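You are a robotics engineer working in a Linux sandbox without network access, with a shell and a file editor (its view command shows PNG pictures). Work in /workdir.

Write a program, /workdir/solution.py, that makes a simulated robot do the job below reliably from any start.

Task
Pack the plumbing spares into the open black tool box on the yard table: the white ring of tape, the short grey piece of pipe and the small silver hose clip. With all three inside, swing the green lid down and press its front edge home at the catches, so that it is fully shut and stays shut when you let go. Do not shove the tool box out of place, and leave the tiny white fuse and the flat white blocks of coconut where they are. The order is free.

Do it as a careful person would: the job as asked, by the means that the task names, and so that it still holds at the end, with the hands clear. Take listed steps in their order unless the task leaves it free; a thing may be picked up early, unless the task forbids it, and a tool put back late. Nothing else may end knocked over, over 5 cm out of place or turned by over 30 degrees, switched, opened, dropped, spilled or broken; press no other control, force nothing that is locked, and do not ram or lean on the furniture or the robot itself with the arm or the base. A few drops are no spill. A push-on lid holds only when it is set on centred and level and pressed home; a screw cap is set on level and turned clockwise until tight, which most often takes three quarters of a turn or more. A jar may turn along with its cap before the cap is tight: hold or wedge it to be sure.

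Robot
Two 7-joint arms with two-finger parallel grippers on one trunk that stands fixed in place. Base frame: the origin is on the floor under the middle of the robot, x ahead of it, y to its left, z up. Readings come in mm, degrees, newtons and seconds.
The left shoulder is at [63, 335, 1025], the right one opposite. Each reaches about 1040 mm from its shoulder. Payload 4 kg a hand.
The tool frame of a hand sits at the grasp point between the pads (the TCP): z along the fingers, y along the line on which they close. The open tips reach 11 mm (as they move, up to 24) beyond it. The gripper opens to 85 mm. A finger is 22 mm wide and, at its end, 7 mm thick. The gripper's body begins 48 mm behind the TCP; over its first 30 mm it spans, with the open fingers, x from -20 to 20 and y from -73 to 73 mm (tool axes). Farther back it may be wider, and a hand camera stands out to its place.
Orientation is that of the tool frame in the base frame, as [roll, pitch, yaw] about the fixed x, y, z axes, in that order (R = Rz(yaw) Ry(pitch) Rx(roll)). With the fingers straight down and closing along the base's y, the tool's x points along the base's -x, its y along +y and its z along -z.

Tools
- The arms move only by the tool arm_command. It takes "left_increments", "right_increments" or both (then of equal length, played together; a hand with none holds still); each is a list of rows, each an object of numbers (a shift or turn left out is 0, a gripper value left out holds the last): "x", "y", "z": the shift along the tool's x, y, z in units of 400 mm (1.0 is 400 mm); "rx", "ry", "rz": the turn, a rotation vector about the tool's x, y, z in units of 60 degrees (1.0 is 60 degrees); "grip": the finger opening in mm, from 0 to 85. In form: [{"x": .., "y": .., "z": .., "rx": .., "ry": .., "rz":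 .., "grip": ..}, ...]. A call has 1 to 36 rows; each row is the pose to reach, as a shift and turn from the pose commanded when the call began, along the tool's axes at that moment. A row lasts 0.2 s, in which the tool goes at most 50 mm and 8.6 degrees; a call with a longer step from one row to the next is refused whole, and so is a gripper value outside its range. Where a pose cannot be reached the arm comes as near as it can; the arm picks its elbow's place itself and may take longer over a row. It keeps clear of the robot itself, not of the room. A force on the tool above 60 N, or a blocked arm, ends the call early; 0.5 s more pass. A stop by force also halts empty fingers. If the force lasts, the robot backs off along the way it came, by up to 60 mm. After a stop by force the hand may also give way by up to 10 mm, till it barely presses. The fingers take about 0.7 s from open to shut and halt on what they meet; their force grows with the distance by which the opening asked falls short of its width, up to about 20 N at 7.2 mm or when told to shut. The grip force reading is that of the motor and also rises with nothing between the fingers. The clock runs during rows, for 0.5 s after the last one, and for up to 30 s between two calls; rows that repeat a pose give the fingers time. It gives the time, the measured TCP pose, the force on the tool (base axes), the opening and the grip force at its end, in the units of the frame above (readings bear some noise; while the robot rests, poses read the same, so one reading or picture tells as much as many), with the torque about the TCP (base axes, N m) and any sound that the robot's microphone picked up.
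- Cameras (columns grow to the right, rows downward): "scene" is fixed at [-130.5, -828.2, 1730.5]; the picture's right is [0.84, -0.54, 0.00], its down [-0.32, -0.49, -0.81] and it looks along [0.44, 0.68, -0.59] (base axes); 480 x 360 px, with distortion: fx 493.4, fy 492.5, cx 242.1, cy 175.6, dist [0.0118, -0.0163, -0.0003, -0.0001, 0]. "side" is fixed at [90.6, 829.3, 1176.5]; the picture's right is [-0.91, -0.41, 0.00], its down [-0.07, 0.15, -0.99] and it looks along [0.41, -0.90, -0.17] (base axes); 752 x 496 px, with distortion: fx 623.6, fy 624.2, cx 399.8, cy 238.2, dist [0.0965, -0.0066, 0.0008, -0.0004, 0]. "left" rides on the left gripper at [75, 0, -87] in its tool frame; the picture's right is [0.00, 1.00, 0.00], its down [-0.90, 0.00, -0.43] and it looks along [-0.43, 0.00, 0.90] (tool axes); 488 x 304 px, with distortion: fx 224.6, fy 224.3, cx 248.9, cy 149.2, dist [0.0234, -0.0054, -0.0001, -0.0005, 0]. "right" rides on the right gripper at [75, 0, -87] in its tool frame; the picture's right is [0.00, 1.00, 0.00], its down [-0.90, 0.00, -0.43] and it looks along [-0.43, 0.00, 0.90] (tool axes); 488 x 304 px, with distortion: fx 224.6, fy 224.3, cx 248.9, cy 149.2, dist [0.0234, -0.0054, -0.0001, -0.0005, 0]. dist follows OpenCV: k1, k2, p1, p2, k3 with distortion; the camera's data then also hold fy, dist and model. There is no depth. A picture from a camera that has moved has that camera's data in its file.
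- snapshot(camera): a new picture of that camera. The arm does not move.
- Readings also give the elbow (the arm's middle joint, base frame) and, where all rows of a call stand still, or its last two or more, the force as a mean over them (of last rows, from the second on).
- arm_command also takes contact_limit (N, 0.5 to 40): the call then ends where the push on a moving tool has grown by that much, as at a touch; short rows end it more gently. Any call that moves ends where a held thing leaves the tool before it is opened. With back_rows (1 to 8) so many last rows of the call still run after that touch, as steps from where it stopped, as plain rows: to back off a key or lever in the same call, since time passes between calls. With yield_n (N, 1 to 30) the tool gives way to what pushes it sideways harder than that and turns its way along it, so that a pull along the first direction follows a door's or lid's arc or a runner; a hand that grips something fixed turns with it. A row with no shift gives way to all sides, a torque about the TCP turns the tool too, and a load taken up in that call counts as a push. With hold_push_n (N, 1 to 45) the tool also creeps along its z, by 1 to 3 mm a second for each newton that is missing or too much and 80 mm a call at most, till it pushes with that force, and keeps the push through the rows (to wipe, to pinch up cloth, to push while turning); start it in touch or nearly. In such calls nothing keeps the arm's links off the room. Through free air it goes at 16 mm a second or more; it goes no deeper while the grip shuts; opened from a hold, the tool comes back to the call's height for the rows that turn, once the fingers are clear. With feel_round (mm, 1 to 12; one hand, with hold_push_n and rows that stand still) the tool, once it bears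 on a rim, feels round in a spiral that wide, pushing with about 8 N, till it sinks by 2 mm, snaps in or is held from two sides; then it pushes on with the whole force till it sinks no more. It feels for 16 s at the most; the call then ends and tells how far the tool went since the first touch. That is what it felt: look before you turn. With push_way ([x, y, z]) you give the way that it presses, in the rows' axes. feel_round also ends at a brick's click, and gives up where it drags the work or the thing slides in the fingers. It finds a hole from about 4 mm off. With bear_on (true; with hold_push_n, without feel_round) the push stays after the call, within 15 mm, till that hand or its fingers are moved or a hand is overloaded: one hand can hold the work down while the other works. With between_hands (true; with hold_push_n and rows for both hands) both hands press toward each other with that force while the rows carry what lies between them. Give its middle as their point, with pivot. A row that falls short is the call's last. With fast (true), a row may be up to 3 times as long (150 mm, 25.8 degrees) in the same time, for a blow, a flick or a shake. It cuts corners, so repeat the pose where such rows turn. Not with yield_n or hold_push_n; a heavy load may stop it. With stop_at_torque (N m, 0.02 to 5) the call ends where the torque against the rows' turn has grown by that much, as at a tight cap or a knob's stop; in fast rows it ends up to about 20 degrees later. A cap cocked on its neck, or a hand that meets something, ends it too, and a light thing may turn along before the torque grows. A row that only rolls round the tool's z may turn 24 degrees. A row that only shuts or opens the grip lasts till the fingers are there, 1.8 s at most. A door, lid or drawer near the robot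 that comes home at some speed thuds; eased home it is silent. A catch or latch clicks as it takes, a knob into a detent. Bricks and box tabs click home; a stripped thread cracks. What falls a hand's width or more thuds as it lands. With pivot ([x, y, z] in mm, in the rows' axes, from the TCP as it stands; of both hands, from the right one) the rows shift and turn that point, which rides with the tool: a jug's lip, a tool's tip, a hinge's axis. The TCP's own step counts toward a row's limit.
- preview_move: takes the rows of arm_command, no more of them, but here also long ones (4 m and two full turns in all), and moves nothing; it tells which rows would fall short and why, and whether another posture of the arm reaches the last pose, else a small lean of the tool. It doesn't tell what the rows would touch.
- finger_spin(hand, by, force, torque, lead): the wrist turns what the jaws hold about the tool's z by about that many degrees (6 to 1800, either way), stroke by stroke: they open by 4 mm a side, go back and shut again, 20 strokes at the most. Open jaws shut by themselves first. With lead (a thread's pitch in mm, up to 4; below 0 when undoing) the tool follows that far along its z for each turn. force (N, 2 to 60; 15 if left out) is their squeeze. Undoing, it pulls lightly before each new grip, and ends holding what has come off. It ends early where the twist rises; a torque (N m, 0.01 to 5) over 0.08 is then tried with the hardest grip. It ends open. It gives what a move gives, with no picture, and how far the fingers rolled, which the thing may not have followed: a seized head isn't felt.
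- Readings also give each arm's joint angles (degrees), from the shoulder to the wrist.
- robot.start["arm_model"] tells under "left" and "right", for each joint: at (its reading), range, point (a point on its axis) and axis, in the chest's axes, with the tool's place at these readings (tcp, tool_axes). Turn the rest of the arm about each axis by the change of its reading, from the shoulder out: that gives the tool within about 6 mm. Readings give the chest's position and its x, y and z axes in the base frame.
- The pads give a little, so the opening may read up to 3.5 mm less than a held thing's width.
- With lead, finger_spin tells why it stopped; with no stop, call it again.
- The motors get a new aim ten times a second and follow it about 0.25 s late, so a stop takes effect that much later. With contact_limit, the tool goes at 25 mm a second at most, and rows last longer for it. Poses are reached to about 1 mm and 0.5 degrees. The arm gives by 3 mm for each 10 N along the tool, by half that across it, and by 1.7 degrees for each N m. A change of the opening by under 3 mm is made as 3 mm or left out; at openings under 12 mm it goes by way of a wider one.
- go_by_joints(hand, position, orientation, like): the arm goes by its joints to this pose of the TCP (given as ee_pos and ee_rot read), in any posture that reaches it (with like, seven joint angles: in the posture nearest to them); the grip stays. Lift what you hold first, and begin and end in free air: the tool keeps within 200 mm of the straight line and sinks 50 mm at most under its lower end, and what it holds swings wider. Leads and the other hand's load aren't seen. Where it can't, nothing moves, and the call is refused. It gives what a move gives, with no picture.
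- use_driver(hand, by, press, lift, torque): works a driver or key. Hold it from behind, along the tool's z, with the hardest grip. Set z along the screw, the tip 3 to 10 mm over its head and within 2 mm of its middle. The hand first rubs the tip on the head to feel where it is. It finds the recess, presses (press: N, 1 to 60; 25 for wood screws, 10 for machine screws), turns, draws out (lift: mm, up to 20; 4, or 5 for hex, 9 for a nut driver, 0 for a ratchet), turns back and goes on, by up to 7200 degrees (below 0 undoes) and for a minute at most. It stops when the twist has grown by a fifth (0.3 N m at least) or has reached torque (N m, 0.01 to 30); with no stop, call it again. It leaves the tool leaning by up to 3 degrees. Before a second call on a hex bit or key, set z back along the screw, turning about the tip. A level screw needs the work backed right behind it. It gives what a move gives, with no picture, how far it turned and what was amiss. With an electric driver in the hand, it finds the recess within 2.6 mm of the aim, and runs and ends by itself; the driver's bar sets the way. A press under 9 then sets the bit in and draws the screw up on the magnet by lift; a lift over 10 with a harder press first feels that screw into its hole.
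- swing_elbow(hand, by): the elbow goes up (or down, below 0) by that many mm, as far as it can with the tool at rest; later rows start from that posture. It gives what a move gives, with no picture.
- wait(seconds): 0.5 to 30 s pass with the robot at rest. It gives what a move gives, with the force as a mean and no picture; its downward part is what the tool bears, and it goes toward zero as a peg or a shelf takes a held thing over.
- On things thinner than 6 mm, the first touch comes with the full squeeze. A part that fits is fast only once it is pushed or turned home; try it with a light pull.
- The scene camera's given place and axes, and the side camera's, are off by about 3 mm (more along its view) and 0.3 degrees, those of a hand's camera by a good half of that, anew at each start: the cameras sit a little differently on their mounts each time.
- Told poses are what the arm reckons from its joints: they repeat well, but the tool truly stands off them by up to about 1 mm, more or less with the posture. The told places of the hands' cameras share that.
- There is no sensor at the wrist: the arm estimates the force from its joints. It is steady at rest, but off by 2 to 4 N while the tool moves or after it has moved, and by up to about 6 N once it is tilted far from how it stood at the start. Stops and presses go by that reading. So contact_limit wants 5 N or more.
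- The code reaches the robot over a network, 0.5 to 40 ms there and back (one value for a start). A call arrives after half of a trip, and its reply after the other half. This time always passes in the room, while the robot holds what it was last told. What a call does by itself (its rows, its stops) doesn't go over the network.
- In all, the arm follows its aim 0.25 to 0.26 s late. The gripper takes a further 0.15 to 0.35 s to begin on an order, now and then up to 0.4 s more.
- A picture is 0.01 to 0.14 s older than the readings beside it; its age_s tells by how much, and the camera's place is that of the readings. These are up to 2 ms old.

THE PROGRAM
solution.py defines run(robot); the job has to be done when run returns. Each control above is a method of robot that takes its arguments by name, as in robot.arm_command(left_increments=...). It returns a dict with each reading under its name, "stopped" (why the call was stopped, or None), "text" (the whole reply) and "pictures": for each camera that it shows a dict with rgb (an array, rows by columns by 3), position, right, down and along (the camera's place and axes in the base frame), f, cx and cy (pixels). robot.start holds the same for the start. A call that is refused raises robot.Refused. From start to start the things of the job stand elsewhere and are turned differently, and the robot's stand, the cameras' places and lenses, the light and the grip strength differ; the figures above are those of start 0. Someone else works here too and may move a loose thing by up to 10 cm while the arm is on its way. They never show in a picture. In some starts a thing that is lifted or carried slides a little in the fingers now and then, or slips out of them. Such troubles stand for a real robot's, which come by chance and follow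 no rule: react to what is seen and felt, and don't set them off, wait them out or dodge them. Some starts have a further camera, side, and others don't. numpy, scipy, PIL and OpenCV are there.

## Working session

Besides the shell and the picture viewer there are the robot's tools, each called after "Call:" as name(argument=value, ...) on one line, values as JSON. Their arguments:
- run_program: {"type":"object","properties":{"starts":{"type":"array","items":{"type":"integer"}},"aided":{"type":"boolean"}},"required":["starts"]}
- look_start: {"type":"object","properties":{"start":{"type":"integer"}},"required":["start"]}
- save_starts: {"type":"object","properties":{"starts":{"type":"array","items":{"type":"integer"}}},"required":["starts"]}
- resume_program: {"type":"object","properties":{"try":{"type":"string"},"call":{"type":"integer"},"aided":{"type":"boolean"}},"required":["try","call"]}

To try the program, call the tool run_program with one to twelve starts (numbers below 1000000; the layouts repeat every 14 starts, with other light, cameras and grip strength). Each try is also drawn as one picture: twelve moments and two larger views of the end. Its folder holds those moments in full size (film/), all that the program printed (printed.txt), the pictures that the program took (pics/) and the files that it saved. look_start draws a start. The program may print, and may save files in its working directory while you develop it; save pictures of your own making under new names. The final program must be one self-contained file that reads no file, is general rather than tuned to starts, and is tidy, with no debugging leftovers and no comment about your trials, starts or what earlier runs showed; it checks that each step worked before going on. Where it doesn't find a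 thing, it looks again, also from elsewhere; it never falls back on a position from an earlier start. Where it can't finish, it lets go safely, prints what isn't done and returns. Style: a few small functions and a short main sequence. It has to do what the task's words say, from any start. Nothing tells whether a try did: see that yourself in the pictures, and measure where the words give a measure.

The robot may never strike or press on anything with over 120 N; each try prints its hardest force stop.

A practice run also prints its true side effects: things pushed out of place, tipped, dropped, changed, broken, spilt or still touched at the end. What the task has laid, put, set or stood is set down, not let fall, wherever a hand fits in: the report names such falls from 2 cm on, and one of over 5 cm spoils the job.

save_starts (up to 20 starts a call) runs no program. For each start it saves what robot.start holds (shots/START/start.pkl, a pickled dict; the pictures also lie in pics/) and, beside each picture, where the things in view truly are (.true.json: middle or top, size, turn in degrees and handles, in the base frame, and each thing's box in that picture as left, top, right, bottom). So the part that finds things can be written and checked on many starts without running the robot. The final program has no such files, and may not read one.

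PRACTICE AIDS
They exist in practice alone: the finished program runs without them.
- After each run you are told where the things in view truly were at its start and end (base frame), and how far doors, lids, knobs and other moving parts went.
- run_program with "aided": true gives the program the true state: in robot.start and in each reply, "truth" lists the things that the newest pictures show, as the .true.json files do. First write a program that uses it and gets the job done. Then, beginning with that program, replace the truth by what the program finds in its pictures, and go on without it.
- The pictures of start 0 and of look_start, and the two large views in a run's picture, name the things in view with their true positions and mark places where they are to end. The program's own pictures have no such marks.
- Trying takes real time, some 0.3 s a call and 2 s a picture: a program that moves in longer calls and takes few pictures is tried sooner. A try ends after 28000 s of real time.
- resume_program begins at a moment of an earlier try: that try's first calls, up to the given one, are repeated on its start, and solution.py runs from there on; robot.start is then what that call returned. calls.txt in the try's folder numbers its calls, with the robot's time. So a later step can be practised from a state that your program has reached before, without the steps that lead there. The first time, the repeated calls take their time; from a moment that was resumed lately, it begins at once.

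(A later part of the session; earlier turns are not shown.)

```bash
cd /workdir && cat src/3_planning.py src/4_vision.py
```

```text
# ---------------------------------------------------------------- planning

Stroke = namedtuple("Stroke", "poses joints cost")
SEED_JOINTS = np.array([(-50, 0, -110, 30, -150, -100, -160), (90, 70, 110, 120, 150, 100, 160)])
FINGERS_DOWN = turn(Y, 180.0)
CAMERA = vector(75, 0, -87)  # in the tool's axes
TIP_GAP = 1.0  # between the fingertips and the table, in a grasp
FORK = 76  # the opening with which the fingers straddle the lid
SWING_ANGLES = np.r_[[LID_OPEN] * 3, np.linspace(LID_OPEN, 3, 18), 3, 3]


def crowding(gaps):
    """A cost that rises as the gaps close, and steeply once they are gone."""
    per_pose = (np.maximum(1 - gaps, 0) ** 2 + 20 * np.maximum(-gaps, 0)).sum(-1)
    return per_pose.max(-1) + per_pose.mean(-1)


def plan_stroke(arm, now, shape, bounds, blocks, hand, entry=-1):
    """Choose a row of tool poses, and postures for it, that are in reach and clear of the blocks.

    shape(*values) gives the poses and a cost of its own for values within the bounds.
    The row is entered at the pose `entry`; postures near `now` are preferred there."""
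    low, high = np.transpose(bounds).astype(float)
    count = len(low)

    def judge(samples, steps, part=slice(None)):
        samples[:, :count] = np.clip(samples[:, :count], low, high)
        poses, liking = shape(*samples[:, :count].T[..., None])
        poses = poses[:, part]
        joints = arm.follow(samples[:, count:], poses, steps)
        samples[:, count:] = joints[:, 0]
        tool, gaps = arm.gaps(joints, blocks, hand)
        miss = np.abs((tool - poses)[..., :3, :] * (100, 100, 100, 1)).max((1, 2, 3))
        slack = np.minimum(joints - arm.low, arm.high - joints).min(1)
        jerk = np.abs(np.diff(joints, axis=1, prepend=joints[:, :1])).max((1, 2))
        cost = (crowding(gaps) + np.ravel(liking) + np.maximum(miss - 1, 0) + (np.maximum(jerk - 14, 0) / 6) ** 2
                + (np.maximum(1 - slack / 14, 0) ** 2).sum(-1) * 4 + np.abs(joints[:, entry] - now).sum(-1) / 500)
        return cost, poses, joints, (gaps.min((1, 2)) > -0.1) & (miss < 3) & (slack.min(-1) > 2)

    best = Stroke(None, None, np.inf)
    for attempt in range(10):
        samples = np.c_[RNG.uniform(low, high, (1500, count)), RNG.uniform(*SEED_JOINTS, (1500, 7))]
        samples[::4, count:] = now
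        samples = samples[np.argsort(judge(samples, 16, slice(1))[0])[:300]]
        spread = np.r_[(high - low) / 8, np.full(7, 10)]
        sample, _ = evolve(lambda s: judge(s, 5)[0], samples, spread, 10 + 2 * attempt)
        cost, poses, joints, works = judge(sample[None], 3)
        if works[0] and cost[0] < best.cost:
            best = Stroke(poses[0], joints[0], cost[0])
        if best.cost < 1.2 + 0.5 * attempt:
            break
    if best.poses is None:
        raise Trouble("the hand does not fit or reach there")
    return best


def plan_transit(arm, start, goal, blocks, hand, risk):
    """Postures to pass on the way between two postures; risk(poses) weighs where the tool goes."""
    blend = np.linspace(0, 1, 9)[1:, None]

    def judge(samples):
        vias = samples.reshape(len(samples), -1, 7)
        vias[:] = np.clip(vias, arm.low + 5, arm.high - 5)
        nodes = np.concatenate([np.tile(start, (len(vias), 1, 1)), vias, np.tile(goal, (len(vias), 1, 1))], 1)
        legs = np.diff(nodes, axis=1)
        tool, gaps = arm.gaps((nodes[:, :-1, None] + legs[:, :, None] * blend).reshape(len(vias), -1, 7), blocks, hand)
        strides = np.linalg.norm(np.diff(tool[..., :3, 3], axis=1), axis=-1)
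        length = np.linalg.norm(legs, axis=-1).sum(-1) / 200 + strides.sum(-1) / 1000
        return crowding(gaps) + length + risk(tool) + np.maximum(strides.max(-1) - 40, 0) / 10, nodes, gaps

    line, ways = np.linspace(start, goal, 5)[1:-1], {}
    for effort in (1, 2, 3, 4):
        size = 250 * effort
        bends = RNG.normal(size=(size, 1, 7)) * [[0.8], [1], [0.8]] + RNG.normal(size=(size, 3, 7)) * 0.4
        samples = (line + bends * np.linspace(0, 35, size)[:, None, None]).reshape(size, -1)
        best, _ = evolve(lambda s: judge(s)[0], samples, 9, 12 * effort, size=100)
        cost, nodes, gaps = judge(best[None])
        if gaps.min() > 0.25:
            ways[cost[0]] = nodes[0, 1:]
        if ways and min(ways) < 2 + 1.5 * effort:
            break
    if not ways:
        raise Trouble("there is no clear way there")
    return ways[min(ways)]


def leaning(heading, tilt):
    """Fingers down and closing level, then leant so that they point toward the heading."""
    return turn(Z, heading) @ turn(Y, -tilt) @ FINGERS_DOWN


def lifted(frames, rise, lean, heading):
    """The frames raised by `rise`, along a line that leans back from the heading."""
    back = rise * np.tan(np.radians(lean))
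    return shift(-back * np.cos(np.radians(heading)), -back * np.sin(np.radians(heading)), rise) @ frames


def on_tips(frames, opening, spot):
    """The frames placed with the fingertips' low edge over the spot, and down at its height."""
    edge = np.clip(18 * frames[..., 2, 0], -7.5, 7.5)
    rise = np.abs(frames[..., 2, 0]) * (11 - np.abs(edge)) + np.abs(frames[..., 2, 1]) * (opening / 2 + 7)
    return shift(spot[..., 0], spot[..., 1], spot[..., 2] + rise) @ frames @ shift(edge, 0, -tip_reach(opening))


def shunning(shape, bounds, hand, clutter):
    """The shape with a further cost where the fingers, at its low end, come near the points of clutter."""
    tree, fingers = KDTree(clutter), hand[hand[:, 2] > -30]

    def careful(*values):
        poses, cost = shape(*values)
        gaps = tree.query(carried(poses[:, :3], fingers[:, :3]), distance_upper_bound=50)[0] - fingers[:, 3]
        return poses, cost + (np.maximum(1 - gaps / 9, 0) ** 2).sum(-1).max(-1, keepdims=True) * 4
    return careful, bounds


def screened(blocks, poses, target):
    """A cost for blocks that come near the line of sight from the hand's camera to the target."""
    line = target + (carried(poses, CAMERA[None]) - target) * np.linspace(0.15, 0.95, 17)[:, None]
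    return 3 * np.maximum(1 - distance(blocks, line) / 18, 0).sum((1, 2))[:, None]


def look_shape(target, reach, blocks):
    """One pose from which the hand's camera looks down on the target, well clear of the fingers."""
    sight = unit(vector(-0.22, 0, 1))

    def shape(heading, tilt, spin, away):
        poses = shift(*target) @ leaning(heading, tilt) @ turn(Z, spin) @ pose(np.eye(3), -CAMERA - away[..., None] * sight)
        slant = 1 + poses[..., 2, :3] @ sight
        return poses, screened(blocks, poses, target) + 12 * slant + ((away - reach) / 40) ** 2 + ((spin - heading) / 25) ** 2
    return shape, [(-90, 90), (-10, 55), (-120, 120), (reach - 60, reach + 150)]


def grasp_shape(spare, blocks):
    """From a grasp of the spare up to a hover over it. Unless it is round from above, the pads lie along it."""
    def shape(heading, tilt, lean, aside):
        spot = spare.spot + vector(aside * np.cos(np.radians(heading)), aside * np.sin(np.radians(heading)), TIP_GAP)
        grasp = on_tips(leaning(heading, tilt), 2 * spare.kind.radius, spot)
        poses = lifted(grasp, np.array([0, 12, 25, 45, 70, 95]), tilt + lean, heading)
        askew = np.radians(heading - spare.bearing) * (spare.lying or spare.kind is CLIP)
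        return poses, ((tilt / 14) ** 2 + (lean / 30) ** 2 + (aside / 2) ** 2 + 12 * np.sin(2 * askew) ** 2
                       + (1 + 9 * spare.lying) * np.sin(askew) ** 2 + screened(blocks, poses[:, [2, -1]], spare.spot + 10 * Z))
    return shape, [(-180, 180), (-50, 50), (-15, 15), (-5, 5)]


def set_down_shape(box, kind, grasp, risk):
    """From the box's floor up to a hover over its rim, with the spare about as upright as in the grasp."""
    def shape(across, along, heading, tilt, spin, lean):
        axes = leaning(heading, tilt) @ turn(Z, spin)
        spot = carried(box, vector(across, along, BOX_FLOOR + TIP_GAP))
        poses = lifted(on_tips(axes, 2 * kind.radius, spot), np.linspace(0, 175, 8), tilt + lean, heading)
        tipped = np.degrees(np.arccos(np.clip(axes[..., 2, :3] @ grasp[2, :3], -1, 1)))
        way = np.linspace(grasp[:3, 3] + 100 * Z, poses[:, -1, :3, 3], 12, axis=1)
        return poses, (tipped / 28) ** 2 + (lean / 30) ** 2 + (along / 200) ** 2 + risk(way)[:, None]
    return shape, [(45, 165), (-160, 160), (-120, 120), (0, 50), (-200, 200), (-30, 10)]


def swing_shape(box):
    """The open fingers straddle the lid's right end, ride down with it and draw out from under its rim."""
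    side = -np.sign(box[1, 1])
    lid = lid_frame(box, SWING_ANGLES)
    done = 1 - SWING_ANGLES / LID_OPEN
    coming, leaving = np.zeros((2, len(lid)))
    coming[:3], leaving[-2:] = (90, 60, 30), (25, 60)
    body = hand_spheres(FORK)[hand_spheres(FORK)[:, 2] < -60]
    tips = vector([-11, 11] * 2, np.repeat([-1, 1], 2) * (FORK / 2 + 7), tip_reach(FORK))

    def shape(hold_open, hold_shut, yaw_open, yaw_shut, pitch_open, pitch_shut, depth, flip):
        yaw, pitch = yaw_open + (yaw_shut - yaw_open) * done, pitch_open + (pitch_shut - pitch_open) * done
        forward = np.linalg.inv(lid[:, :3, :3]) @ box[:3, :3] @ (turn(Z, -yaw) @ turn(X, side * pitch))[..., :3, 1:2]
        forward = -side * forward[..., 0]
        across = unit(Z - forward * forward[..., 2:])
        closing = across * np.sign(flip + 1e-9)[..., None]
        axes = np.stack([np.cross(closing, forward), closing, forward], -1)
        sine, cosine = forward[..., 2], across[..., 2]
        bite = 17 + (depth - 17) * np.clip((SWING_ANGLES - 10) / 45, 0, 1) - 11 * np.abs(axes[..., 1, 0])
        bite /= np.maximum(-side * forward[..., 1], 0.3)
        ahead = bite + LID_DEPTH / 2 * np.abs(sine) - tip_reach(FORK) - coming
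        outer = 5 / cosine + LID_DEPTH / 2 * cosine + (bite + LID_DEPTH * np.abs(sine)) * np.maximum(-sine, 0) / cosine
        hold = hold_open + (hold_shut - hold_open) * np.clip((75 - SWING_ANGLES) / 45, 0, 1)
        middle = vector(hold, side * (BOX_END + leaving), LID_DEPTH / 2)
        local = pose(axes, middle + forward * ahead[..., None] + across * (outer - FORK / 2)[..., None])
        under_rim = box[2, 3] + 1.5 - carried(lid @ local, tips)[..., 2].min(-1)
        play = (FORK - outer - LID_DEPTH / 2 * cosine).min(-1)
        gaps = distance([block(np.eye(4), (0, -201, -10), (216, 201, 60))], carried(local, body[:, :3])) - body[:, 3]
        cost = (crowding(gaps / body[:, 4]) + np.maximum(7 - play, 0) ** 2 / 4
                + (np.maximum(np.abs(sine) - 0.35, 0).max(-1) / 0.06) ** 2)
        liking = (178 - hold_shut) / 15 + (yaw_shut / 35) ** 2 + ((178 - hold_open) / 80) ** 2 + ((34 - depth) / 8) ** 2
        return shift(0, 0, np.maximum(under_rim, 0)) @ lid @ local, cost[:, None] + liking
    return shape, [(85, 178), (130, 178), (-25, 40), (-10, 55), (-15, 30), (10, 22), (22, 34), (-1, 1)]


def press_shape(box, along):
    """From the shut fingers' tips on the lid's front edge up to a hover over it."""
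    spot = carried(box, vector(BOX_FRONT - 16, [along], LID_DEPTH + 4))[0]

    def shape(heading, tilt, spin):
        axes = leaning(heading, tilt) @ turn(Z, spin)
        return lifted(on_tips(axes, 0, spot), np.array([0, 20, 45, 70]), 0, heading), (tilt / 35) ** 2
    return shape, [(-60, 120), (0, 65), (-200, 200)]


# ---------------------------------------------------------------- finding the box

def corners(low, high, taper=0):
    bits = np.array([(i & 1, i >> 1 & 1, i >> 2) for i in range(8)])
    return np.where(bits, high, low) + taper * (1 - bits[:, 2:]) * (1 - 2 * bits) * (1, 1, 0)


# Each edge of a six-sided solid: its two corners, and a further corner of each of its two faces.
EDGES = np.array([(i, i ^ a, i ^ b, i ^ c) for a, b, c in ((1, 2, 4), (2, 1, 4), (4, 1, 2))
                  for i in range(8) if not i & a])
BOX_SOLID = corners((4.5, -198.5, -124), (209, 198.5, -5), taper=6), np.repeat([0, 0, 10], 4)
LID_SOLID = corners((4.5, -197.5, 0), (207.5, 197.5, 54)), np.array([0, 0, 13, 13] * 2 + [9] * 4)


def project(picture, points):
    """The column and row of each point; -1000 for points out of the lens's field."""
    local = (points - picture["position"]) @ np.transpose([picture["right"], picture["down"], picture["along"]])
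    flat = local[..., :2] / np.maximum(local[..., 2:], 1)
    spread = (flat ** 2).sum(-1, keepdims=True)
    k1, k2 = picture["dist"][:2]
    pixels = flat * (1 + k1 * spread + k2 * spread ** 2) * (picture["f"], picture["fy"]) + (picture["cx"], picture["cy"])
    return np.where((local[..., 2:] > 1) & (spread < 2), pixels, -1000)


def sample(image, pixels):
    """The image's values at the pixels; NaN outside it."""
    places = np.float32(pixels).reshape(-1, pixels.shape[-2], 2)
    values = [cv2.remap(image, part, None, cv2.INTER_LINEAR, borderValue=[np.nan] * 4)
              for part in np.array_split(places, len(places) // 30000 + 1)]
    return np.concatenate(values).reshape(pixels.shape[:-1] + image.shape[2:])


def shades(picture, blur):
    """How dark and how green each pixel is, on scales that exposure and colour cast only offset."""
    red, green, blue = cv2.split(cv2.GaussianBlur(np.float32(picture["rgb"]), (0, 0), blur) + 25)
    return cv2.merge([-np.log(red + green + blue), np.log(green / red)])


def outline_steps(picture, image, frames, solid, span):
    """The image's step from `span` pixels outside to as far inside, along a solid's outline in each frame."""
    points, rounding = solid
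    first, second = points[EDGES[:, 0]], points[EDGES[:, 1]]
    eye = carried(np.linalg.inv(frames), np.array([picture["position"]]))
    normal = unit(np.cross(first - eye, second - eye))
    side = np.sign(((points[EDGES[:, 2:]] - first[:, None]) * normal[:, :, None]).sum(-1)).mean(-1, keepdims=True)
    along = first[:, None] + (second - first)[:, None] * np.linspace(0.06, 0.94, 14)[:, None]
    inset = rounding[:, None] * (np.abs(normal).sum(-1, keepdims=True) - 1)
    reach = np.linalg.norm(along - eye[:, None], axis=-1, keepdims=True) * span / picture["f"]
    inner, outer = (sample(image, project(picture, carried(frames[:, None], along + (side * normal)[:, :, None]
                                                           * (inset[:, :, None] + offset)))) for offset in (reach, -reach))
    return np.nan_to_num(inner - outer), np.linalg.norm(second - first, axis=-1) / 400


def box_match(views, boxes, span, lid_angle=LID_OPEN):
    """How well the outlines of a dark box and its green lid show in the views, for each pose."""
    total = 0
    for picture, image in views:
        steps, lengths = outline_steps(picture, image, boxes, BOX_SOLID, span)
        total += np.tanh(np.maximum(steps[..., 0], 0) / 1.0).mean(-1) @ lengths
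        steps, lengths = outline_steps(picture, image, lid_frame(boxes, lid_angle), LID_SOLID, span)
        total += np.tanh(np.maximum(steps, 0) / (1.2, 0.3)).mean(-2) @ (0.5, 1) @ lengths
    return total / len(views)


def box_frames(values):
    """Frames of the box from rows of its middle's x and y, the hinge's height and its heading."""
    x, y, z, heading = np.transpose(values)
    return shift(x, y, z) @ turn(Z, heading) @ shift(-106, 0, 0)


def fit_box(pictures, samples, spans, height_known=False):
    """The best pose of the box near the samples, refined from coarse to fine, and how well it matches."""
    for span in spans:
        views = [(picture, shades(picture, span / 2)) for picture in pictures]
        best, cost = evolve(lambda s: -box_match(views, box_frames(s), span), samples,
                            np.array([2.5, 2.5, 0 if height_known else 1.5, 0.7]) * span, 16, size=40, keep=4)
        samples = best[None]
    return best, -cost


def search_box(pictures):
    """The pose of the box, looked for all over the table."""
    views = [(picture, shades(picture, 7)) for picture in pictures]
    samples = RNG.uniform((480, -200, 800, 0), (900, 320, 890, 360), (12, 500, 4))
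    matches = np.concatenate([box_match(views, box_frames(part), 14) for part in samples])
    samples = samples.reshape(-1, 4)[np.argsort(-matches)[:120]]
    quarters = samples[:, 3] // 90
    fits = [fit_box(pictures, samples[quarters == quarter], (12, 6, 3)) for quarter in np.unique(quarters)]
    return max(fits, key=lambda fit: fit[1])
```

```bash
cd /workdir && cat src/5_spares.py src/6_driver.py
```

```text
# ---------------------------------------------------------------- finding the spares

Spare = namedtuple("Spare", "kind spot bearing lying match")
View = namedtuple("View", "picture field")
WORK_AREA = (220, -330), (950, 420)
SURE = {TAPE: (0.5, 0.75), PIPE: (0.62, 0.52), CLIP: (0.4,)}  # the least match of one that stands, and of one that lies
# How much brighter and bluer a spare is than the ground round it, least and most: on wood, and in the box.
TONES = {TAPE: [[(0.28, 0.12), (2, 1)], [(0.45, -0.1), (2, 1)]],
         PIPE: [[(-0.6, 0.15), (0.22, 0.4)], [(-0.5, 0.03), (0.75, 0.2)]],
         CLIP: [[(-0.55, 0), (0.03, 0.15)], [(-0.4, -0.03), (0.2, 0.06)]]}


def camera_tool(picture):
    """The pose of the tool that a hand's camera rides on."""
    axes = np.transpose([-np.array(picture["down"]), picture["right"], picture["along"]])
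    return pose(axes, picture["position"]) @ turn(Y, 25.4) @ shift(*-CAMERA)


def hand_view(picture, opening):
    """A hand's picture with, for each pixel: the cosine and sine of twice its edge's angle (faded
    where edges are faint), its brightness and its blueness. The fingers are blanked out."""
    red, green, blue = cv2.split(np.log(cv2.GaussianBlur(np.float32(picture["rgb"]), (0, 0), 0.8) + 20))
    tones = cv2.merge([(red + green + blue) / 3, blue - red])
    dx, dy = cv2.Sobel(tones, -1, 1, 0, scale=0.1), cv2.Sobel(tones, -1, 0, 1, scale=0.1)
    tensor = cv2.merge([(dy * dy - dx * dx).sum(-1), (-2 * dx * dy).sum(-1), (dx * dx + dy * dy).sum(-1)])
    tensor = cv2.GaussianBlur(tensor, (0, 0), 0.5)
    field = np.dstack([tensor[..., :2] / (tensor[..., 2:] + 0.018 ** 2), tones])
    tips = carried(camera_tool(picture), vector(11, [-opening / 2, opening / 2], tip_reach(opening)))
    (left, top), (right, _) = project(picture, tips).astype(int)
    field[top - 3:, :left + 3] = field[top - 3:, right - 3:] = field[top + 70:] = np.nan
    return View(picture, field)


def edge_agreement(view, pixels):
    """For each piece of a line of pixels: its run, its length in view, and how well it follows an edge."""
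    step = np.diff(pixels, axis=-2)
    run = step @ (1, 1j) + 1e-6
    edges = sample(view.field, pixels[..., 1:, :] - step / 2)[..., :2] @ (1, 1j)
    return run, np.minimum(np.abs(run), 30) * np.isfinite(edges), np.nan_to_num(edges * run.conj() / run).real


def tube_pixels(picture, kind, lying, spots, bearings):
    """The mouth's rim and the outline, in the picture, of a spare that rests on each of the spots."""
    rise = kind.radius if lying else kind.height / 2
    frames = shift(*(spots + rise * Z).T) @ turn(Z, bearings) @ turn(Y, 90.0 * lying)
    eye = carried(np.linalg.inv(frames), np.array([picture["position"]]))[:, 0]
    facing = frames @ turn(Z, np.degrees(np.arctan2(eye[:, 1], eye[:, 0])))
    facing[:, :3, 2] *= np.sign(eye[:, 2:])
    angles = np.radians(np.r_[np.linspace(-90, 270, 17), 270, 270, np.linspace(270, 450, 7), 90, 90, 90])
    heights = np.r_[[3] * 17, 1, -1, [-3] * 7, -1, 1, 3] * kind.height / 6
    circle = vector(np.cos(angles), np.sin(angles), 0)
    return [project(picture, carried(facing, (circle * radius + heights[:, None] * Z)[part]))
            for radius, part in ((kind.bore, slice(17)), (kind.radius, slice(8, None)))]


def spare_match(view, kind, lying, spots, bearings, boxed):
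    """How well a spare on each of the spots shows, 1 at best: by its edges all round, and by its tone."""
    mouth, outline = tube_pixels(view.picture, kind, lying, spots, bearings)
    (_, mouth_seen, mouth_fit), (run, seen, fit) = edge_agreement(view, mouth), edge_agreement(view, outline)
    length = seen.sum(-1) + 1e-6
    edges = ((fit * seen).sum(-1) + (mouth_fit * mouth_seen).sum(-1) * 0.7) / (length + mouth_seen.sum(-1) * 0.7 + 4)
    uneven = (fit - ((fit * seen).sum(-1) / length)[:, None]) * seen
    lopsided = np.max([np.abs((uneven * (run / np.abs(run)) ** k).sum(-1)) for k in (1, 2)], 0) / length
    middle = outline.mean(-2, keepdims=True)
    core, inner, outer = (sample(view.field, middle + (outline - middle) * scale)[..., 2:]
                          for scale in (0.35, 1 - 4 / kind.radius, 1 + 4.5 / kind.radius))
    tone = np.median(np.nan_to_num(inner - outer), axis=-2)
    low, high = np.moveaxis(np.array(TONES[kind])[np.int8(boxed)], 1, 0)
    glare = np.maximum(np.nan_to_num(core - outer)[..., 0].max(-1) - high[:, 0] - 0.2, 0) * ~boxed
    in_view = np.minimum(length / np.abs(run).sum(-1) / 0.8, 1)
    return edges * in_view - 0.7 * lopsided - glare - np.abs(tone - np.clip(tone, low, high)) @ (1, 3)


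def hidden(blocks, eye, points):
    """Whether a block stands between the eye and each point."""
    found = np.zeros(len(points), bool)
    for inverse, half in blocks:
        origin = carried(inverse, eye[None])
        faces = (np.array([[-half], [half]]) - origin) / (carried(inverse, points) - origin + 1e-9)
        found |= np.maximum(faces.min(0).max(-1), 0) < np.minimum(faces.max(0).min(-1), 1)
    return found


def in_box(box, points):
    across, along, _ = np.moveaxis((points - box[:3, 3]) @ box[:3, :3], -1, 0)
    return (across > 0) & (across < BOX_FRONT) & (np.abs(along) < BOX_END)


def resting(box, places):
    """The spots at these x and y, on the table or on the box's floor."""
    spots = vector(places[:, 0], places[:, 1], table_height(box))
    return spots + in_box(box, spots)[:, None] * (BOX_HEIGHT + BOX_FLOOR) * Z


def open_spots(picture, box, rise):
    """Spots all over the picture where a thing that high would be in plain view."""
    height, width = picture["rgb"].shape[:2]
    columns, rows = np.mgrid[20:width - 20:3, 12:0.7 * height:3].reshape(2, -1)
    rays = vector((columns - picture["cx"]) / picture["f"], (rows - picture["cy"]) / picture["fy"], 1)
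    rays = rays @ [picture["right"], picture["down"], picture["along"]]
    rays, eye = rays[unit(rays)[:, 2] < -0.55], np.array(picture["position"])
    spots = resting(box, eye + rays * (table_height(box) + rise - eye[2]) / rays[:, 2:])
    spots = spots[np.all((spots[:, :2] > WORK_AREA[0]) & (spots[:, :2] < WORK_AREA[1]), -1)]
    return spots[~hidden(box_blocks(box, LID_OPEN), eye, spots + rise * Z)]


def screw_bearing(view, spot):
    """The way in which the screw's housing stands out from a hose clip on the spot."""
    bearings = np.arange(0, 360, 4)
    outline = vector([12, 14, 16] + [17.5] * 4 + [16, 14, 12], [-5.5] * 4 + [-2, 2] + [5.5] * 4, 8.5)
    top = vector([[13.5], [15.5]], [-4, -2, 0, 2, 4], 8).reshape(-1, 3)
    outline, top = (project(view.picture, carried(shift(*spot) @ turn(Z, bearings), part)) for part in (outline, top))
    _, seen, fit = edge_agreement(view, outline)
    blueness = np.ma.masked_invalid(sample(view.field, top)[..., 3])
    unlike_ground = np.abs(blueness - np.ma.median(blueness)).filled(0).mean(-1)
    return bearings[np.argmax((fit * seen).sum(-1) / (seen.sum(-1) + 1) + 4 * unlike_ground)]


def fit_spare(view, box, kind, lying, spots):
    """The best match for a spare near any of the spots."""
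    def cost(samples):
        places = resting(box, samples)
        return -spare_match(view, kind, lying, places, samples[:, 2], in_box(box, places))

    samples = np.concatenate([vector(spots[:, 0], spots[:, 1], bearing) for bearing in (range(0, 180, 20) if lying else [0])])
    costs = np.concatenate([cost(part) for part in np.array_split(samples, len(samples) // 2000 + 1)])
    best, lowest = evolve(cost, samples[np.argsort(costs)[:40]], np.array([2.5, 2.5, 10 * lying]), 8, size=160, keep=30)
    spot = resting(box, best[None])[0]
    return Spare(kind, spot, screw_bearing(view, spot) if kind is CLIP else best[2], lying, -lowest)


def find_spares(view, box, mistakes):
    """The spares that show in the view, other than where there were two mistakes already.

    Each one found is blanked out in the view, lest a part of it pass for the next."""
    found = {}
    for kind in SPARES:
        spots = open_spots(view.picture, box, kind.height / 2)
        tried = np.reshape([mistake.spot for mistake in mistakes if mistake.kind is kind], (-1, 1, 3))
        spots = spots[(np.linalg.norm(spots - tried, axis=-1) < 15).sum(0) < 2]
        fits = [fit_spare(view, box, kind, lying, spots) for lying in range(len(SURE[kind])) if len(spots)]
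        spare = max((fit for fit in fits if fit.match > SURE[kind][fit.lying]), key=lambda fit: fit.match, default=None)
        if spare:
            outline = np.int32(tube_pixels(view.picture, kind, spare.lying, spare.spot[None], spare.bearing)[1].round())
            cv2.fillPoly(view.field, outline, [np.nan] * 4)
            cv2.polylines(view.field, outline, True, [np.nan] * 4, 3)
            found[kind] = spare
    return found


def seen_again(view, box, spare):
    """The spare as it shows in a new view, or None if it is not about where it was."""
    again = fit_spare(view, box, spare.kind, spare.lying, spare.spot + np.mgrid[-6:7:2, -6:7:2, :1].reshape(3, -1).T)
    return again if again.match > SURE[spare.kind][spare.lying] - 0.1 else None


def white_points(view, spot):
    """Points on the white things that lie round a spot on the table."""
    steps = np.arange(-72, 73, 4)
    tops = spot + vector(steps, steps[:, None], 16)
    tones = np.ma.masked_invalid(sample(view.field, project(view.picture, tops))[..., 2:])
    white = tops[np.all((tones - np.ma.median(tones, (0, 1))).filled(0) > (0.25, 0.1), -1)]
    return np.r_[white, white - 11 * Z]


def fall_risk(pictures, box, clear_spot):
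    """A cost for ways along which a spare that slips might land neither in the box nor on bare wood.

    Bare wood is what has the colour of the ground round the clear spot."""
    cells = vector(np.arange(0, 1000, 10), np.arange(-500, 500, 10)[:, None], clear_spot[2]).reshape(-1, 3)
    near, votes = np.linalg.norm(cells - clear_spot, axis=-1) < 110, 0
    for picture in pictures:
        colour = np.log(sample(cv2.blur(np.float32(picture["rgb"]), (3, 3)), project(picture, cells[None]))[0] + 5)
        colour[hidden(box_blocks(box, LID_OPEN), np.array(picture["position"]), cells) | (colour.max(-1) < 4)] = np.nan
        hue = np.ma.masked_invalid(np.diff(colour))
        votes += np.sign(1 - (((hue - np.ma.median(hue[near], 0)) / (0.06, 0.09)) ** 2).sum(-1)).filled(0)
    by_box = distance([block(box, (0, -BOX_END, -200), (BOX_FRONT, BOX_END, 0))], cells) < 60
    safe = np.float32((votes > 0) | (votes == 0) & by_box | in_box(box, cells)).reshape(100, 100)
    hazard = cv2.GaussianBlur(1 - cv2.morphologyEx(safe, cv2.MORPH_OPEN, np.ones((3, 3))), (0, 0), 5)

    def risk(places):
        below = np.nan_to_num(sample(hazard, (places - cells[0])[:, 1:, :2] / 10), nan=1)
        strides, falls = np.linalg.norm(np.diff(places, axis=1), axis=-1), places[:, 1:, 2] - clear_spot[2]
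        return (strides * (0.05 + 0.7 * below + 2 * below ** 2) * (0.5 + falls / 200)).sum(-1) / 40
    return risk


def spare_points(spare):
    """Points on a spare's sides."""
    reach = spare.kind.radius + 5 * (spare.lying or spare.kind is CLIP)
    ring = carried(turn(Z, np.arange(0, 360, 15)), vector([[reach], [reach / 2]], 0, np.arange(4, spare.kind.height + 2, 5)).reshape(-1, 3))
    return spare.spot + ring.reshape(-1, 3)

# ---------------------------------------------------------------- moving

class Driver:
    """Moves the right arm and keeps its newest readings."""

    def __init__(self, robot):
        self.robot, self.reply, self.sounds, self.opening = robot, robot.start, "", 85
        self.arm = Arm(robot.start, "right")

    def call(self, name, **arguments):
        self.reply = getattr(self.robot, name)(**arguments)
        self.sounds += str(self.reply.get("heard", ""))
        return self.reply["stopped"]

    def picture(self, camera="right"):
        return self.robot.snapshot(camera=camera)["pictures"][camera]

    @property
    def tool(self):
        axes = Rotation.from_euler("xyz", self.reply["right_ee_rot"], degrees=True).as_matrix()
        return pose(axes, self.reply["right_ee_pos"])

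    @property
    def joints(self):
        return np.array(self.reply["right_joint angles"], float)

    @property
    def width(self):
        return self.reply["right_gripper_width"]

    @property
    def holding(self):
        return self.opening == 0 and self.width > 4

    def view(self):
        return hand_view(self.picture(), self.width)

    def grip(self, opening):
        if opening != self.opening:
            self.opening = opening
            self.call("arm_command", right_increments=[{"grip": float(opening)}])

    def glide(self, poses, stride=25, **options):
        """Move in straight lines through the poses. Returns why it stopped early, if it did."""
        rows, last = [], self.tool
        for goal in poses:
            twist = Rotation.from_matrix(last[:3, :3].T @ goal[:3, :3]).as_rotvec()
            count = int(max(np.linalg.norm((goal - last)[:3, 3]) / stride, np.degrees(np.linalg.norm(twist)) / 6)) + 1
            for share in np.arange(1, count + 1) / count:
                axes = last[:3, :3] @ Rotation.from_rotvec(twist * share).as_matrix()
                rows.append(pose(axes, (last + (goal - last) * share)[:3, 3]))
            last = goal
        for first in range(0, len(rows), 36):
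            steps = np.linalg.inv(self.tool) @ rows[first:first + 36]
            values = np.c_[steps[:, :3, 3] / 400, Rotation.from_matrix(steps[:, :3, :3]).as_rotvec(degrees=True) / 60]
            increments = [dict(zip(("x", "y", "z", "rx", "ry", "rz"), row)) for row in values.tolist()]
            stopped = self.call("arm_command", right_increments=increments, **options)
            if stopped:
                return stopped
        return None

    def rise_along(self, poses):
        """Back out through those of the poses that are higher than the tool."""
        for _ in range(3):
            self.glide(poses[poses[:, 2, 3] > self.tool[2, 3] + 3])

    def go_to_posture(self, joints):
        tool = self.arm.forward(joints)[0]
        angles = Rotation.from_matrix(tool[:3, :3]).as_euler("xyz", degrees=True)
        try:
            return self.call("go_by_joints", hand="right", position=tool[:3, 3].tolist(),
                             orientation=angles.tolist(), like=joints.tolist())
        except self.robot.Refused:
            return self.glide(self.arm.forward(np.linspace(self.joints, joints, 7)[1:])[0], stride=40)

    def travel(self, goal, blocks, hand, risk=lambda poses: 0):
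        """Go to a posture by a planned way round the blocks."""
        for node in plan_transit(self.arm, self.joints, goal, blocks, hand, risk):
            start = self.joints
            count = int(np.abs(node - start).max() / 45) + 1
            for share in np.arange(1, count + 1) / count:
                stopped = self.go_to_posture(start + (node - start) * share)
                if stopped:
                    raise Trouble(f"the arm was stopped on its way: {stopped}")

    def park_left_arm(self):
        self.call("go_by_joints", hand="left", position=[330, 480, 1230], orientation=[180, 0, 180],
                  like=self.reply["left_joint angles"])
```

```bash
cd /workdir && cat src/7_job.py; cat dev/hook.py; cat dev/build.sh
```

```text
# ---------------------------------------------------------------- the job

class Scene:
    """What is known of the box and the spares."""

    def __init__(self, place, pictures):
        self.place, self.pictures, self.height_known, self.lid = place, pictures, False, LID_OPEN
        self.spares, self.mistakes, self.risk = {}, [], None

    @property
    def box(self):
        return box_frames(self.place)

    @property
    def blocks(self):
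        return room_blocks(self.box) + box_blocks(self.box, self.lid)

    def refit(self, *pictures):
        self.pictures += pictures
        self.place = fit_box(self.pictures[-6:], self.place[None], (4, 2), self.height_known)[0]

    def note(self, view, sought=None):
        """Take note of the sought spare, and of others that show clearly. Returns the former, if it shows."""
        found = find_spares(view, self.box, self.mistakes)
        self.spares.update({kind: spare for kind, spare in found.items() if kind is sought or spare.match > 0.62})
        return found.get(sought)

    def clutter(self, but):
        return np.concatenate([np.zeros((0, 3))] + [spare_points(spare) for spare in self.spares.values() if spare.kind is not but])

    def expect(self, kind, place):
        """Take a spare to be under the place, till it is seen."""
        self.spares[kind] = Spare(kind, resting(self.box, place[None])[0], 0, False, 0)

    def table_front(self):
        """A spot on the table, well in front of the box."""
        return vector(carried(self.box, vector([0, BOX_FRONT], 0, 0))[:, 0].min() - 140, self.place[1], table_height(self.box))


def look_at(driver, scene, target, reach):
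    stroke = plan_stroke(driver.arm, driver.joints, *look_shape(target, reach, scene.blocks), scene.blocks, hand_spheres(85))
    driver.travel(stroke.joints[0], scene.blocks, hand_spheres(driver.width))
    driver.grip(85)
    return driver.view()


def find_box(driver):
    """Find the box from where the hands are, or else from further to the side; then measure it from near by."""
    pictures = driver.robot.start["pictures"]
    for aside in (90, -180, None):
        place, match = search_box(list(pictures.values()))
        if match > 1.2:
            break
        if aside is None:
            raise Trouble("the open tool box was not found")
        driver.glide([shift(0, aside, 20) @ driver.tool])
        pictures = {camera: driver.picture(camera) for camera in ("scene", "right")}
    scene = Scene(place, [pictures[camera] for camera in ("left", "right") if camera in pictures])
    scene.refit(look_at(driver, scene, resting(scene.box, place[None])[0], 430).picture)
    view = look_at(driver, scene, scene.table_front(), 330)
    scene.refit(view.picture)
    scene.note(view)
    scene.risk = fall_risk(scene.pictures, scene.box, scene.table_front())
    return scene


def search(driver, scene, kind):
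    """Look for a spare where it should be, then ever farther round. Returns it and the view that shows it."""
    first = scene.spares[kind].spot if kind in scene.spares else scene.table_front()
    targets = resting(scene.box, np.mgrid[340:830:120, -110:380:120].reshape(2, -1).T)
    for reach in (290, 230):
        for target in [first, *targets[np.argsort(np.linalg.norm(targets - first, axis=-1))]]:
            try:
                view = look_at(driver, scene, target, reach)
            except Trouble:
                continue
            spare = scene.note(view, kind)
            if spare:
                return spare, view
        scene.mistakes.clear()
    raise Trouble(f"the {kind.name} was not found")


def plan_grasp(driver, scene, spare, view):
    """A grasp of the spare and the opening for it, with less room beside the fingers if need be."""
    clutter = np.r_[scene.clutter(but=spare.kind), white_points(view, spare.spot)]
    for room in (18, 10):
        opening = 2 * spare.kind.radius + room + 6 * (spare.kind is CLIP)
        hand = hand_spheres(opening)
        try:
            shape = shunning(*grasp_shape(spare, box_blocks(scene.box, LID_OPEN)), hand, clutter)
            return plan_stroke(driver.arm, driver.joints, *shape, scene.blocks, hand), opening
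        except Trouble:
            continue
    raise Trouble(f"the {spare.kind.name} lies where the fingers cannot get at it")


def hover_over(driver, scene, spare, view):
    """Bring the open fingers over the spare. Returns the spare as seen from there, and the poses down to it."""
    for _ in range(3):
        stroke, opening = plan_grasp(driver, scene, spare, view)
        driver.grip(opening)
        driver.travel(stroke.joints[-1], scene.blocks, hand_spheres(opening))
        planned, view = spare, driver.view()
        spare = scene.note(view, planned.kind) or seen_again(view, scene.box, planned)
        if not spare:
            break
        turned = abs(np.sin(np.radians(spare.bearing - planned.bearing)))
        if np.linalg.norm(spare.spot - planned.spot) < 7 and turned < 0.3:
            return spare, shift(*spare.spot - planned.spot) @ stroke.poses
    raise Trouble(f"the {planned.kind.name} is not where it seemed to be")


def pick_up(driver, scene, spare, view):
    """Go down to the spare, feel for the ground beside it, grip it and lift it. Returns the pose of the grasp."""
    spare, poses = hover_over(driver, scene, spare, view)
    kind = spare.kind
    try:
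        bumped = driver.glide(poses[:1:-1], stride=10, contact_limit=10)
        seen = seen_again(driver.view(), scene.box, spare)
        if bumped or not seen or np.linalg.norm(seen.spot - spare.spot) > 6:
            raise Trouble(f"the {kind.name} is no longer under the fingers")
        poses = shift(*seen.spot - spare.spot) @ poses
        touched = driver.glide([poses[1], poses[0], shift(0, 0, -24) @ poses[0]], stride=2, contact_limit=6)
        shorter = (tip_reach(2 * kind.radius) - tip_reach(driver.opening)) * -poses[0, 2, 2]
        higher = driver.tool[2, 3] - (poses[0, 2, 3] - TIP_GAP - shorter)
        if not touched or higher > 7.5:
            raise Trouble(f"the fingers did not reach the ground beside the {kind.name}")
        poses = shift(0, 0, higher) @ poses
        driver.glide(poses[:1])
        driver.grip(0)
        narrowest = 4 if in_box(scene.box, spare.spot) else 2 * kind.radius - 6
        if not narrowest < driver.width < 2 * kind.radius + 13:
            driver.grip(2 * kind.radius + 18)
            raise Trouble(f"the fingers missed the {kind.name}")
        if not scene.height_known:
            scene.place[2], scene.height_known = scene.place[2] + higher, True
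    finally:
        driver.rise_along(poses)
    return poses[0]


def put_in_box(driver, scene, kind, grasp):
    """Carry the held spare, low and over the table, into the box, and let go once it bears on the floor."""
    box, opening = scene.box, 2 * kind.radius + 18
    hand = hand_spheres(opening)
    laden = np.r_[hand, [(0, 0, 12, kind.radius + 6, 15)]]
    shape = shunning(*set_down_shape(box, kind, grasp, scene.risk), laden + (0, 0, 0, 8, 0), scene.clutter(but=kind))
    stroke = plan_stroke(driver.arm, driver.joints, *shape, scene.blocks, hand)

    def risk(tools):
        tipped = (1 - tools[..., 2, :3] @ grasp[2, :3]) * ~in_box(box, tools[..., :3, 3])
        return scene.risk(tools[..., :3, 3]) + 15 * tipped.mean(-1)

    if driver.holding:
        driver.travel(stroke.joints[-1], scene.blocks, laden, risk)
    try:
        if not driver.holding or driver.glide(stroke.poses[-2:0:-1]):
            raise Trouble(f"the {kind.name} did not get down into the box")
        driver.glide([stroke.poses[0], shift(0, 0, -20) @ stroke.poses[0]], stride=2.5, contact_limit=6)
        driver.glide([shift(0, 0, 1) @ driver.tool])
        driver.grip(opening)
        scene.expect(kind, driver.tool[:3, 3])
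    finally:
        if in_box(box, driver.tool[:3, 3]):
            driver.rise_along(stroke.poses)


def pack(driver, scene, kind):
    """Put a spare into the box and see that it is there. One that slips is found and picked up again."""
    grasp, set_down, tries_in_box = None, False, 0
    for _ in range(14):
        if not driver.holding:
            spare, view = search(driver, scene, kind)
            if grasp is not None and in_box(scene.box, spare.spot):
                tries_in_box += 1
                if set_down or tries_in_box > 4:
                    scene.pictures.append(view.picture)
                    return set_down
        try:
            if not driver.holding:
                set_down, grasp = False, pick_up(driver, scene, spare, view)
            put_in_box(driver, scene, kind, grasp)
            set_down = True
        except Trouble as trouble:
            print(f"Trying again: {trouble}.")
            driver.call("wait", seconds=2)
            if driver.opening == 0 and not driver.holding:
                scene.expect(kind, driver.tool[:3, 3])
            elif spare.match < 0.6 and not in_box(scene.box, spare.spot):
                scene.mistakes.append(spare)
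    raise Trouble(f"the {kind.name} could not be brought into the box")


def swing_lid(driver, scene):
    """Take the lid's end between the open fingers and lower it; see then whether it is down."""
    scene.refit()
    planned, hand = scene.box, hand_spheres(FORK)
    blocks = room_blocks(planned) + box_blocks(planned, None)
    stroke = plan_stroke(driver.arm, driver.joints, *swing_shape(planned), blocks, hand, entry=0)
    driver.grip(FORK)
    driver.travel(stroke.joints[0], scene.blocks, hand)
    scene.refit(driver.picture())
    poses = scene.box @ np.linalg.inv(planned) @ stroke.poses
    if driver.glide(poses[:4], stride=8, contact_limit=8):
        driver.glide(poses[:1])
        return
    driver.glide(poses[4:-2], stride=12)
    driver.glide(poses[-2:], stride=4)
    views = [(picture, shades(picture, 1.5)) for picture in (driver.picture("scene"), driver.picture())]
    if "click" in driver.sounds or box_match(views, scene.box[None], 3, 2) > box_match(views, scene.box[None], 3, LID_OPEN):
        scene.lid = 2


def press_catch(driver, scene, along, force):
    """Press the lid's front edge down over a catch. Returns whether it ended as low as a shut lid."""
    hand = hand_spheres(0)
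    blocks = room_blocks(scene.box) + box_blocks(scene.box, 0)
    stroke = plan_stroke(driver.arm, driver.joints, *press_shape(scene.box, along), blocks, hand)
    driver.travel(stroke.joints[-1], scene.blocks, hand)
    driver.glide(stroke.poses[-2:0:-1])
    touched = driver.glide([shift(0, 0, -20 - force) @ stroke.poses[0]], stride=2.5, contact_limit=force)
    low = driver.tool[2, 3] < stroke.poses[0, 2, 3]
    driver.rise_along(stroke.poses)
    return touched and low


def shut_lid(driver, scene):
    driver.sounds = ""
    for _ in range(3):
        if scene.lid == LID_OPEN:
            swing_lid(driver, scene)
    if scene.lid == LID_OPEN:
        raise Trouble("the lid did not come down")
    driver.grip(0)
    right = -np.sign(scene.box[1, 1]) * CATCH
    for force in (14, 26, 38):
        pressed = [press_catch(driver, scene, along, force) for along in (right, -right)]
        if all(pressed) and "click" in driver.sounds:
            return
    raise Trouble("the catches did not take")


def let_go(driver):
    """Lower whatever is held till it bears on something, and open the fingers."""
    if driver.holding:
        above = driver.tool
        driver.glide([shift(0, 0, -400) @ above], stride=10, contact_limit=7)
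        driver.grip(min(driver.width + 12, 85))
        driver.glide([above])


def run(robot):
    driver = Driver(robot)
    to_do = [f"packing the {kind.name}" for kind in SPARES] + ["shutting the lid"]
    try:
        driver.park_left_arm()
        scene = find_box(driver)
        for kind in SPARES:
            try:
                if not pack(driver, scene, kind):
                    print(f"Note: the {kind.name} fell into the box and could not be picked up again.")
                to_do.remove(f"packing the {kind.name}")
            except Trouble as trouble:
                let_go(driver)
                print(f"Going on, though {trouble}.")
        if len(to_do) > 1:
            raise Trouble("not all spares are in the box")
        shut_lid(driver, scene)
        driver.glide([shift(-40, 0, 60) @ driver.tool])
        print("Done: all three spares are in the box, and its lid is latched.")
    except (Trouble, robot.Refused) as trouble:
        let_go(driver)
        print(f"Gave up, as {trouble}. Not done: {', '.join(to_do)}.")

# ---- dev hook
import sys,time; sys.path.insert(0,'/workdir/dev')
from rec import Rec
np.set_printoptions(precision=1,suppress=True,linewidth=200)
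NAME={TAPE:'tape roll',PIPE:'pipe socket',CLIP:'hose clip'}
R=None
_print=print; LOG=[]
def print(*a):
    t=' '.join(map(str,a)); LOG.append(t)
    if t.startswith(('Trying','Gave','Done','cpu','Note','Going','DROP')): _print(t)
import rec; rec.print=print
def tbox():
    if 'tool box lid' not in R.truth or 'tool box' not in R.truth: return None
    L=R.truth['tool box lid']; ax=unit(np.array(L['axis'])); yaw=np.radians(R.truth['tool box']['yaw']); ax=unit(ax-np.array([np.cos(yaw),np.sin(yaw),0]))
    f=np.cross(Z,ax); return pose(np.column_stack([f,np.cross(Z,f),Z]),L['pivot'])
def boxerr(b):
    t=tbox()
    if t is None: return b[:3,3]
    d=np.linalg.inv(t)@b; return np.r_[d[:3,3],np.degrees(np.arctan2(d[1,0],d[0,0]))]
def wrap(owner,name,after):
    f=owner[name] if isinstance(owner,dict) else getattr(owner,name)
    def g(*a,**k):
        t=time.process_time(); r=f(*a,**k); after(r,time.process_time()-t,*a,**k); return r
    if isinstance(owner,dict): owner[name]=g
    else: setattr(owner,name,g)
def sp(s):
    t=R.truth.get(NAME[s.kind]); e=''
    if t:
        c=np.array(t['centre'])
        if s.kind is CLIP: a=np.radians(t['yaw']); c[:2]-=3.3*np.array([np.cos(a),np.sin(a)])
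        e=' e%.0f'%np.linalg.norm((c-s.spot)[:2])
    return '%s%s %.2f (%.0f,%.0f)%s'%(s.kind.name[0],'L'*int(s.lying),s.match,*s.spot[:2],e)
G=globals()
wrap(G,'search_box',lambda r,t,*a:print('search_box %.2f'%r[1],boxerr(box_frames(r[0]))))
wrap(Scene,'refit',lambda r,t,s,*a:print('[%d] refit'%R.n,boxerr(s.box)))
wrap(G,'find_spares',lambda r,t,*a:print('[%d]   see'%R.n,' | '.join(sp(s) for s in r.values())))
wrap(G,'fit_spare',lambda r,t,v,b,k,l,s:len(s)==49 and print('[%d]   low'%R.n,sp(r)))
wrap(G,'plan_stroke',lambda r,t,*a,**k:(r.cost>5 or t>15) and print('    plan cost %.1f %.0fs n%d'%(r.cost,t,len(r.poses))))
wrap(G,'pick_up',lambda r,t,d,s,*a:print('[%d] picked w'%R.n,d.width,'z %.1f'%table_height(s.box),'tilt %.0f'%np.degrees(np.arccos(-r[2,2]))))
wrap(G,'box_match',lambda r,t,v,b,s,*a:a and print('  lid match',a,'%.2f'%r[0],R.truth.get('tool box lid',{}).get('now')))
wrap(G,'press_catch',lambda r,t,d,s,a,f:print('[%d] pressed'%R.n,f,bool(r),d.sounds))
INJECT=int(open('/workdir/dev/inject').read()); IR=None; left={}; fuse=[None]; cur=[None]
_call=Driver.call
def call(self,name,**a):
    r=_call(self,name,**a)
    if fuse[0] is not None and self.holding and name!='wait' and not r:
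        fuse[0]-=1
        if fuse[0]<0 and self.tool[2,3]>790:
            fuse[0]=None; left[cur[0]]-=1
            _call(self,'arm_command',right_increments=[{'grip':min(85.,self.width+25)}]); _call(self,'arm_command',right_increments=[{'grip':0.}])
            print('DROP',cur[0].name,self.tool[:3,3]); return 'the held thing left the tool'
    return r
Driver.call=call
def armed(r,t,d,s,spare,v):
    cur[0]=spare.kind; fuse[0]=int(IR.choice([0,1,1,2,2,3,5])) if left.setdefault(spare.kind,INJECT)>0 else None
wrap(G,'pick_up',armed)
_run=run
def run(robot):
    global R,IR
    IR=np.random.default_rng(int(robot.start['right_ee_pos'][2]*10+robot.start['pictures']['scene']['f']*100))
    R=Rec(robot,verbose=False); t=time.process_time()
    try: _run(R)
    finally: R.save(); print('cpu %.0f s, robot %.0f s'%(time.process_time()-t,[r for n,k,r in R.log if 'time' in r][-1]['time'])); open('dev.txt','w').write('\n'.join(LOG)+'\n')
#!/bin/bash
cd /workdir; cat src/*.py > dev/main.py
if [ "$1" = dev ]; then cat dev/main.py dev/hook.py > solution.py; fi
if [ "$1" = final ]; then cp dev/main.py solution.py; fi
```

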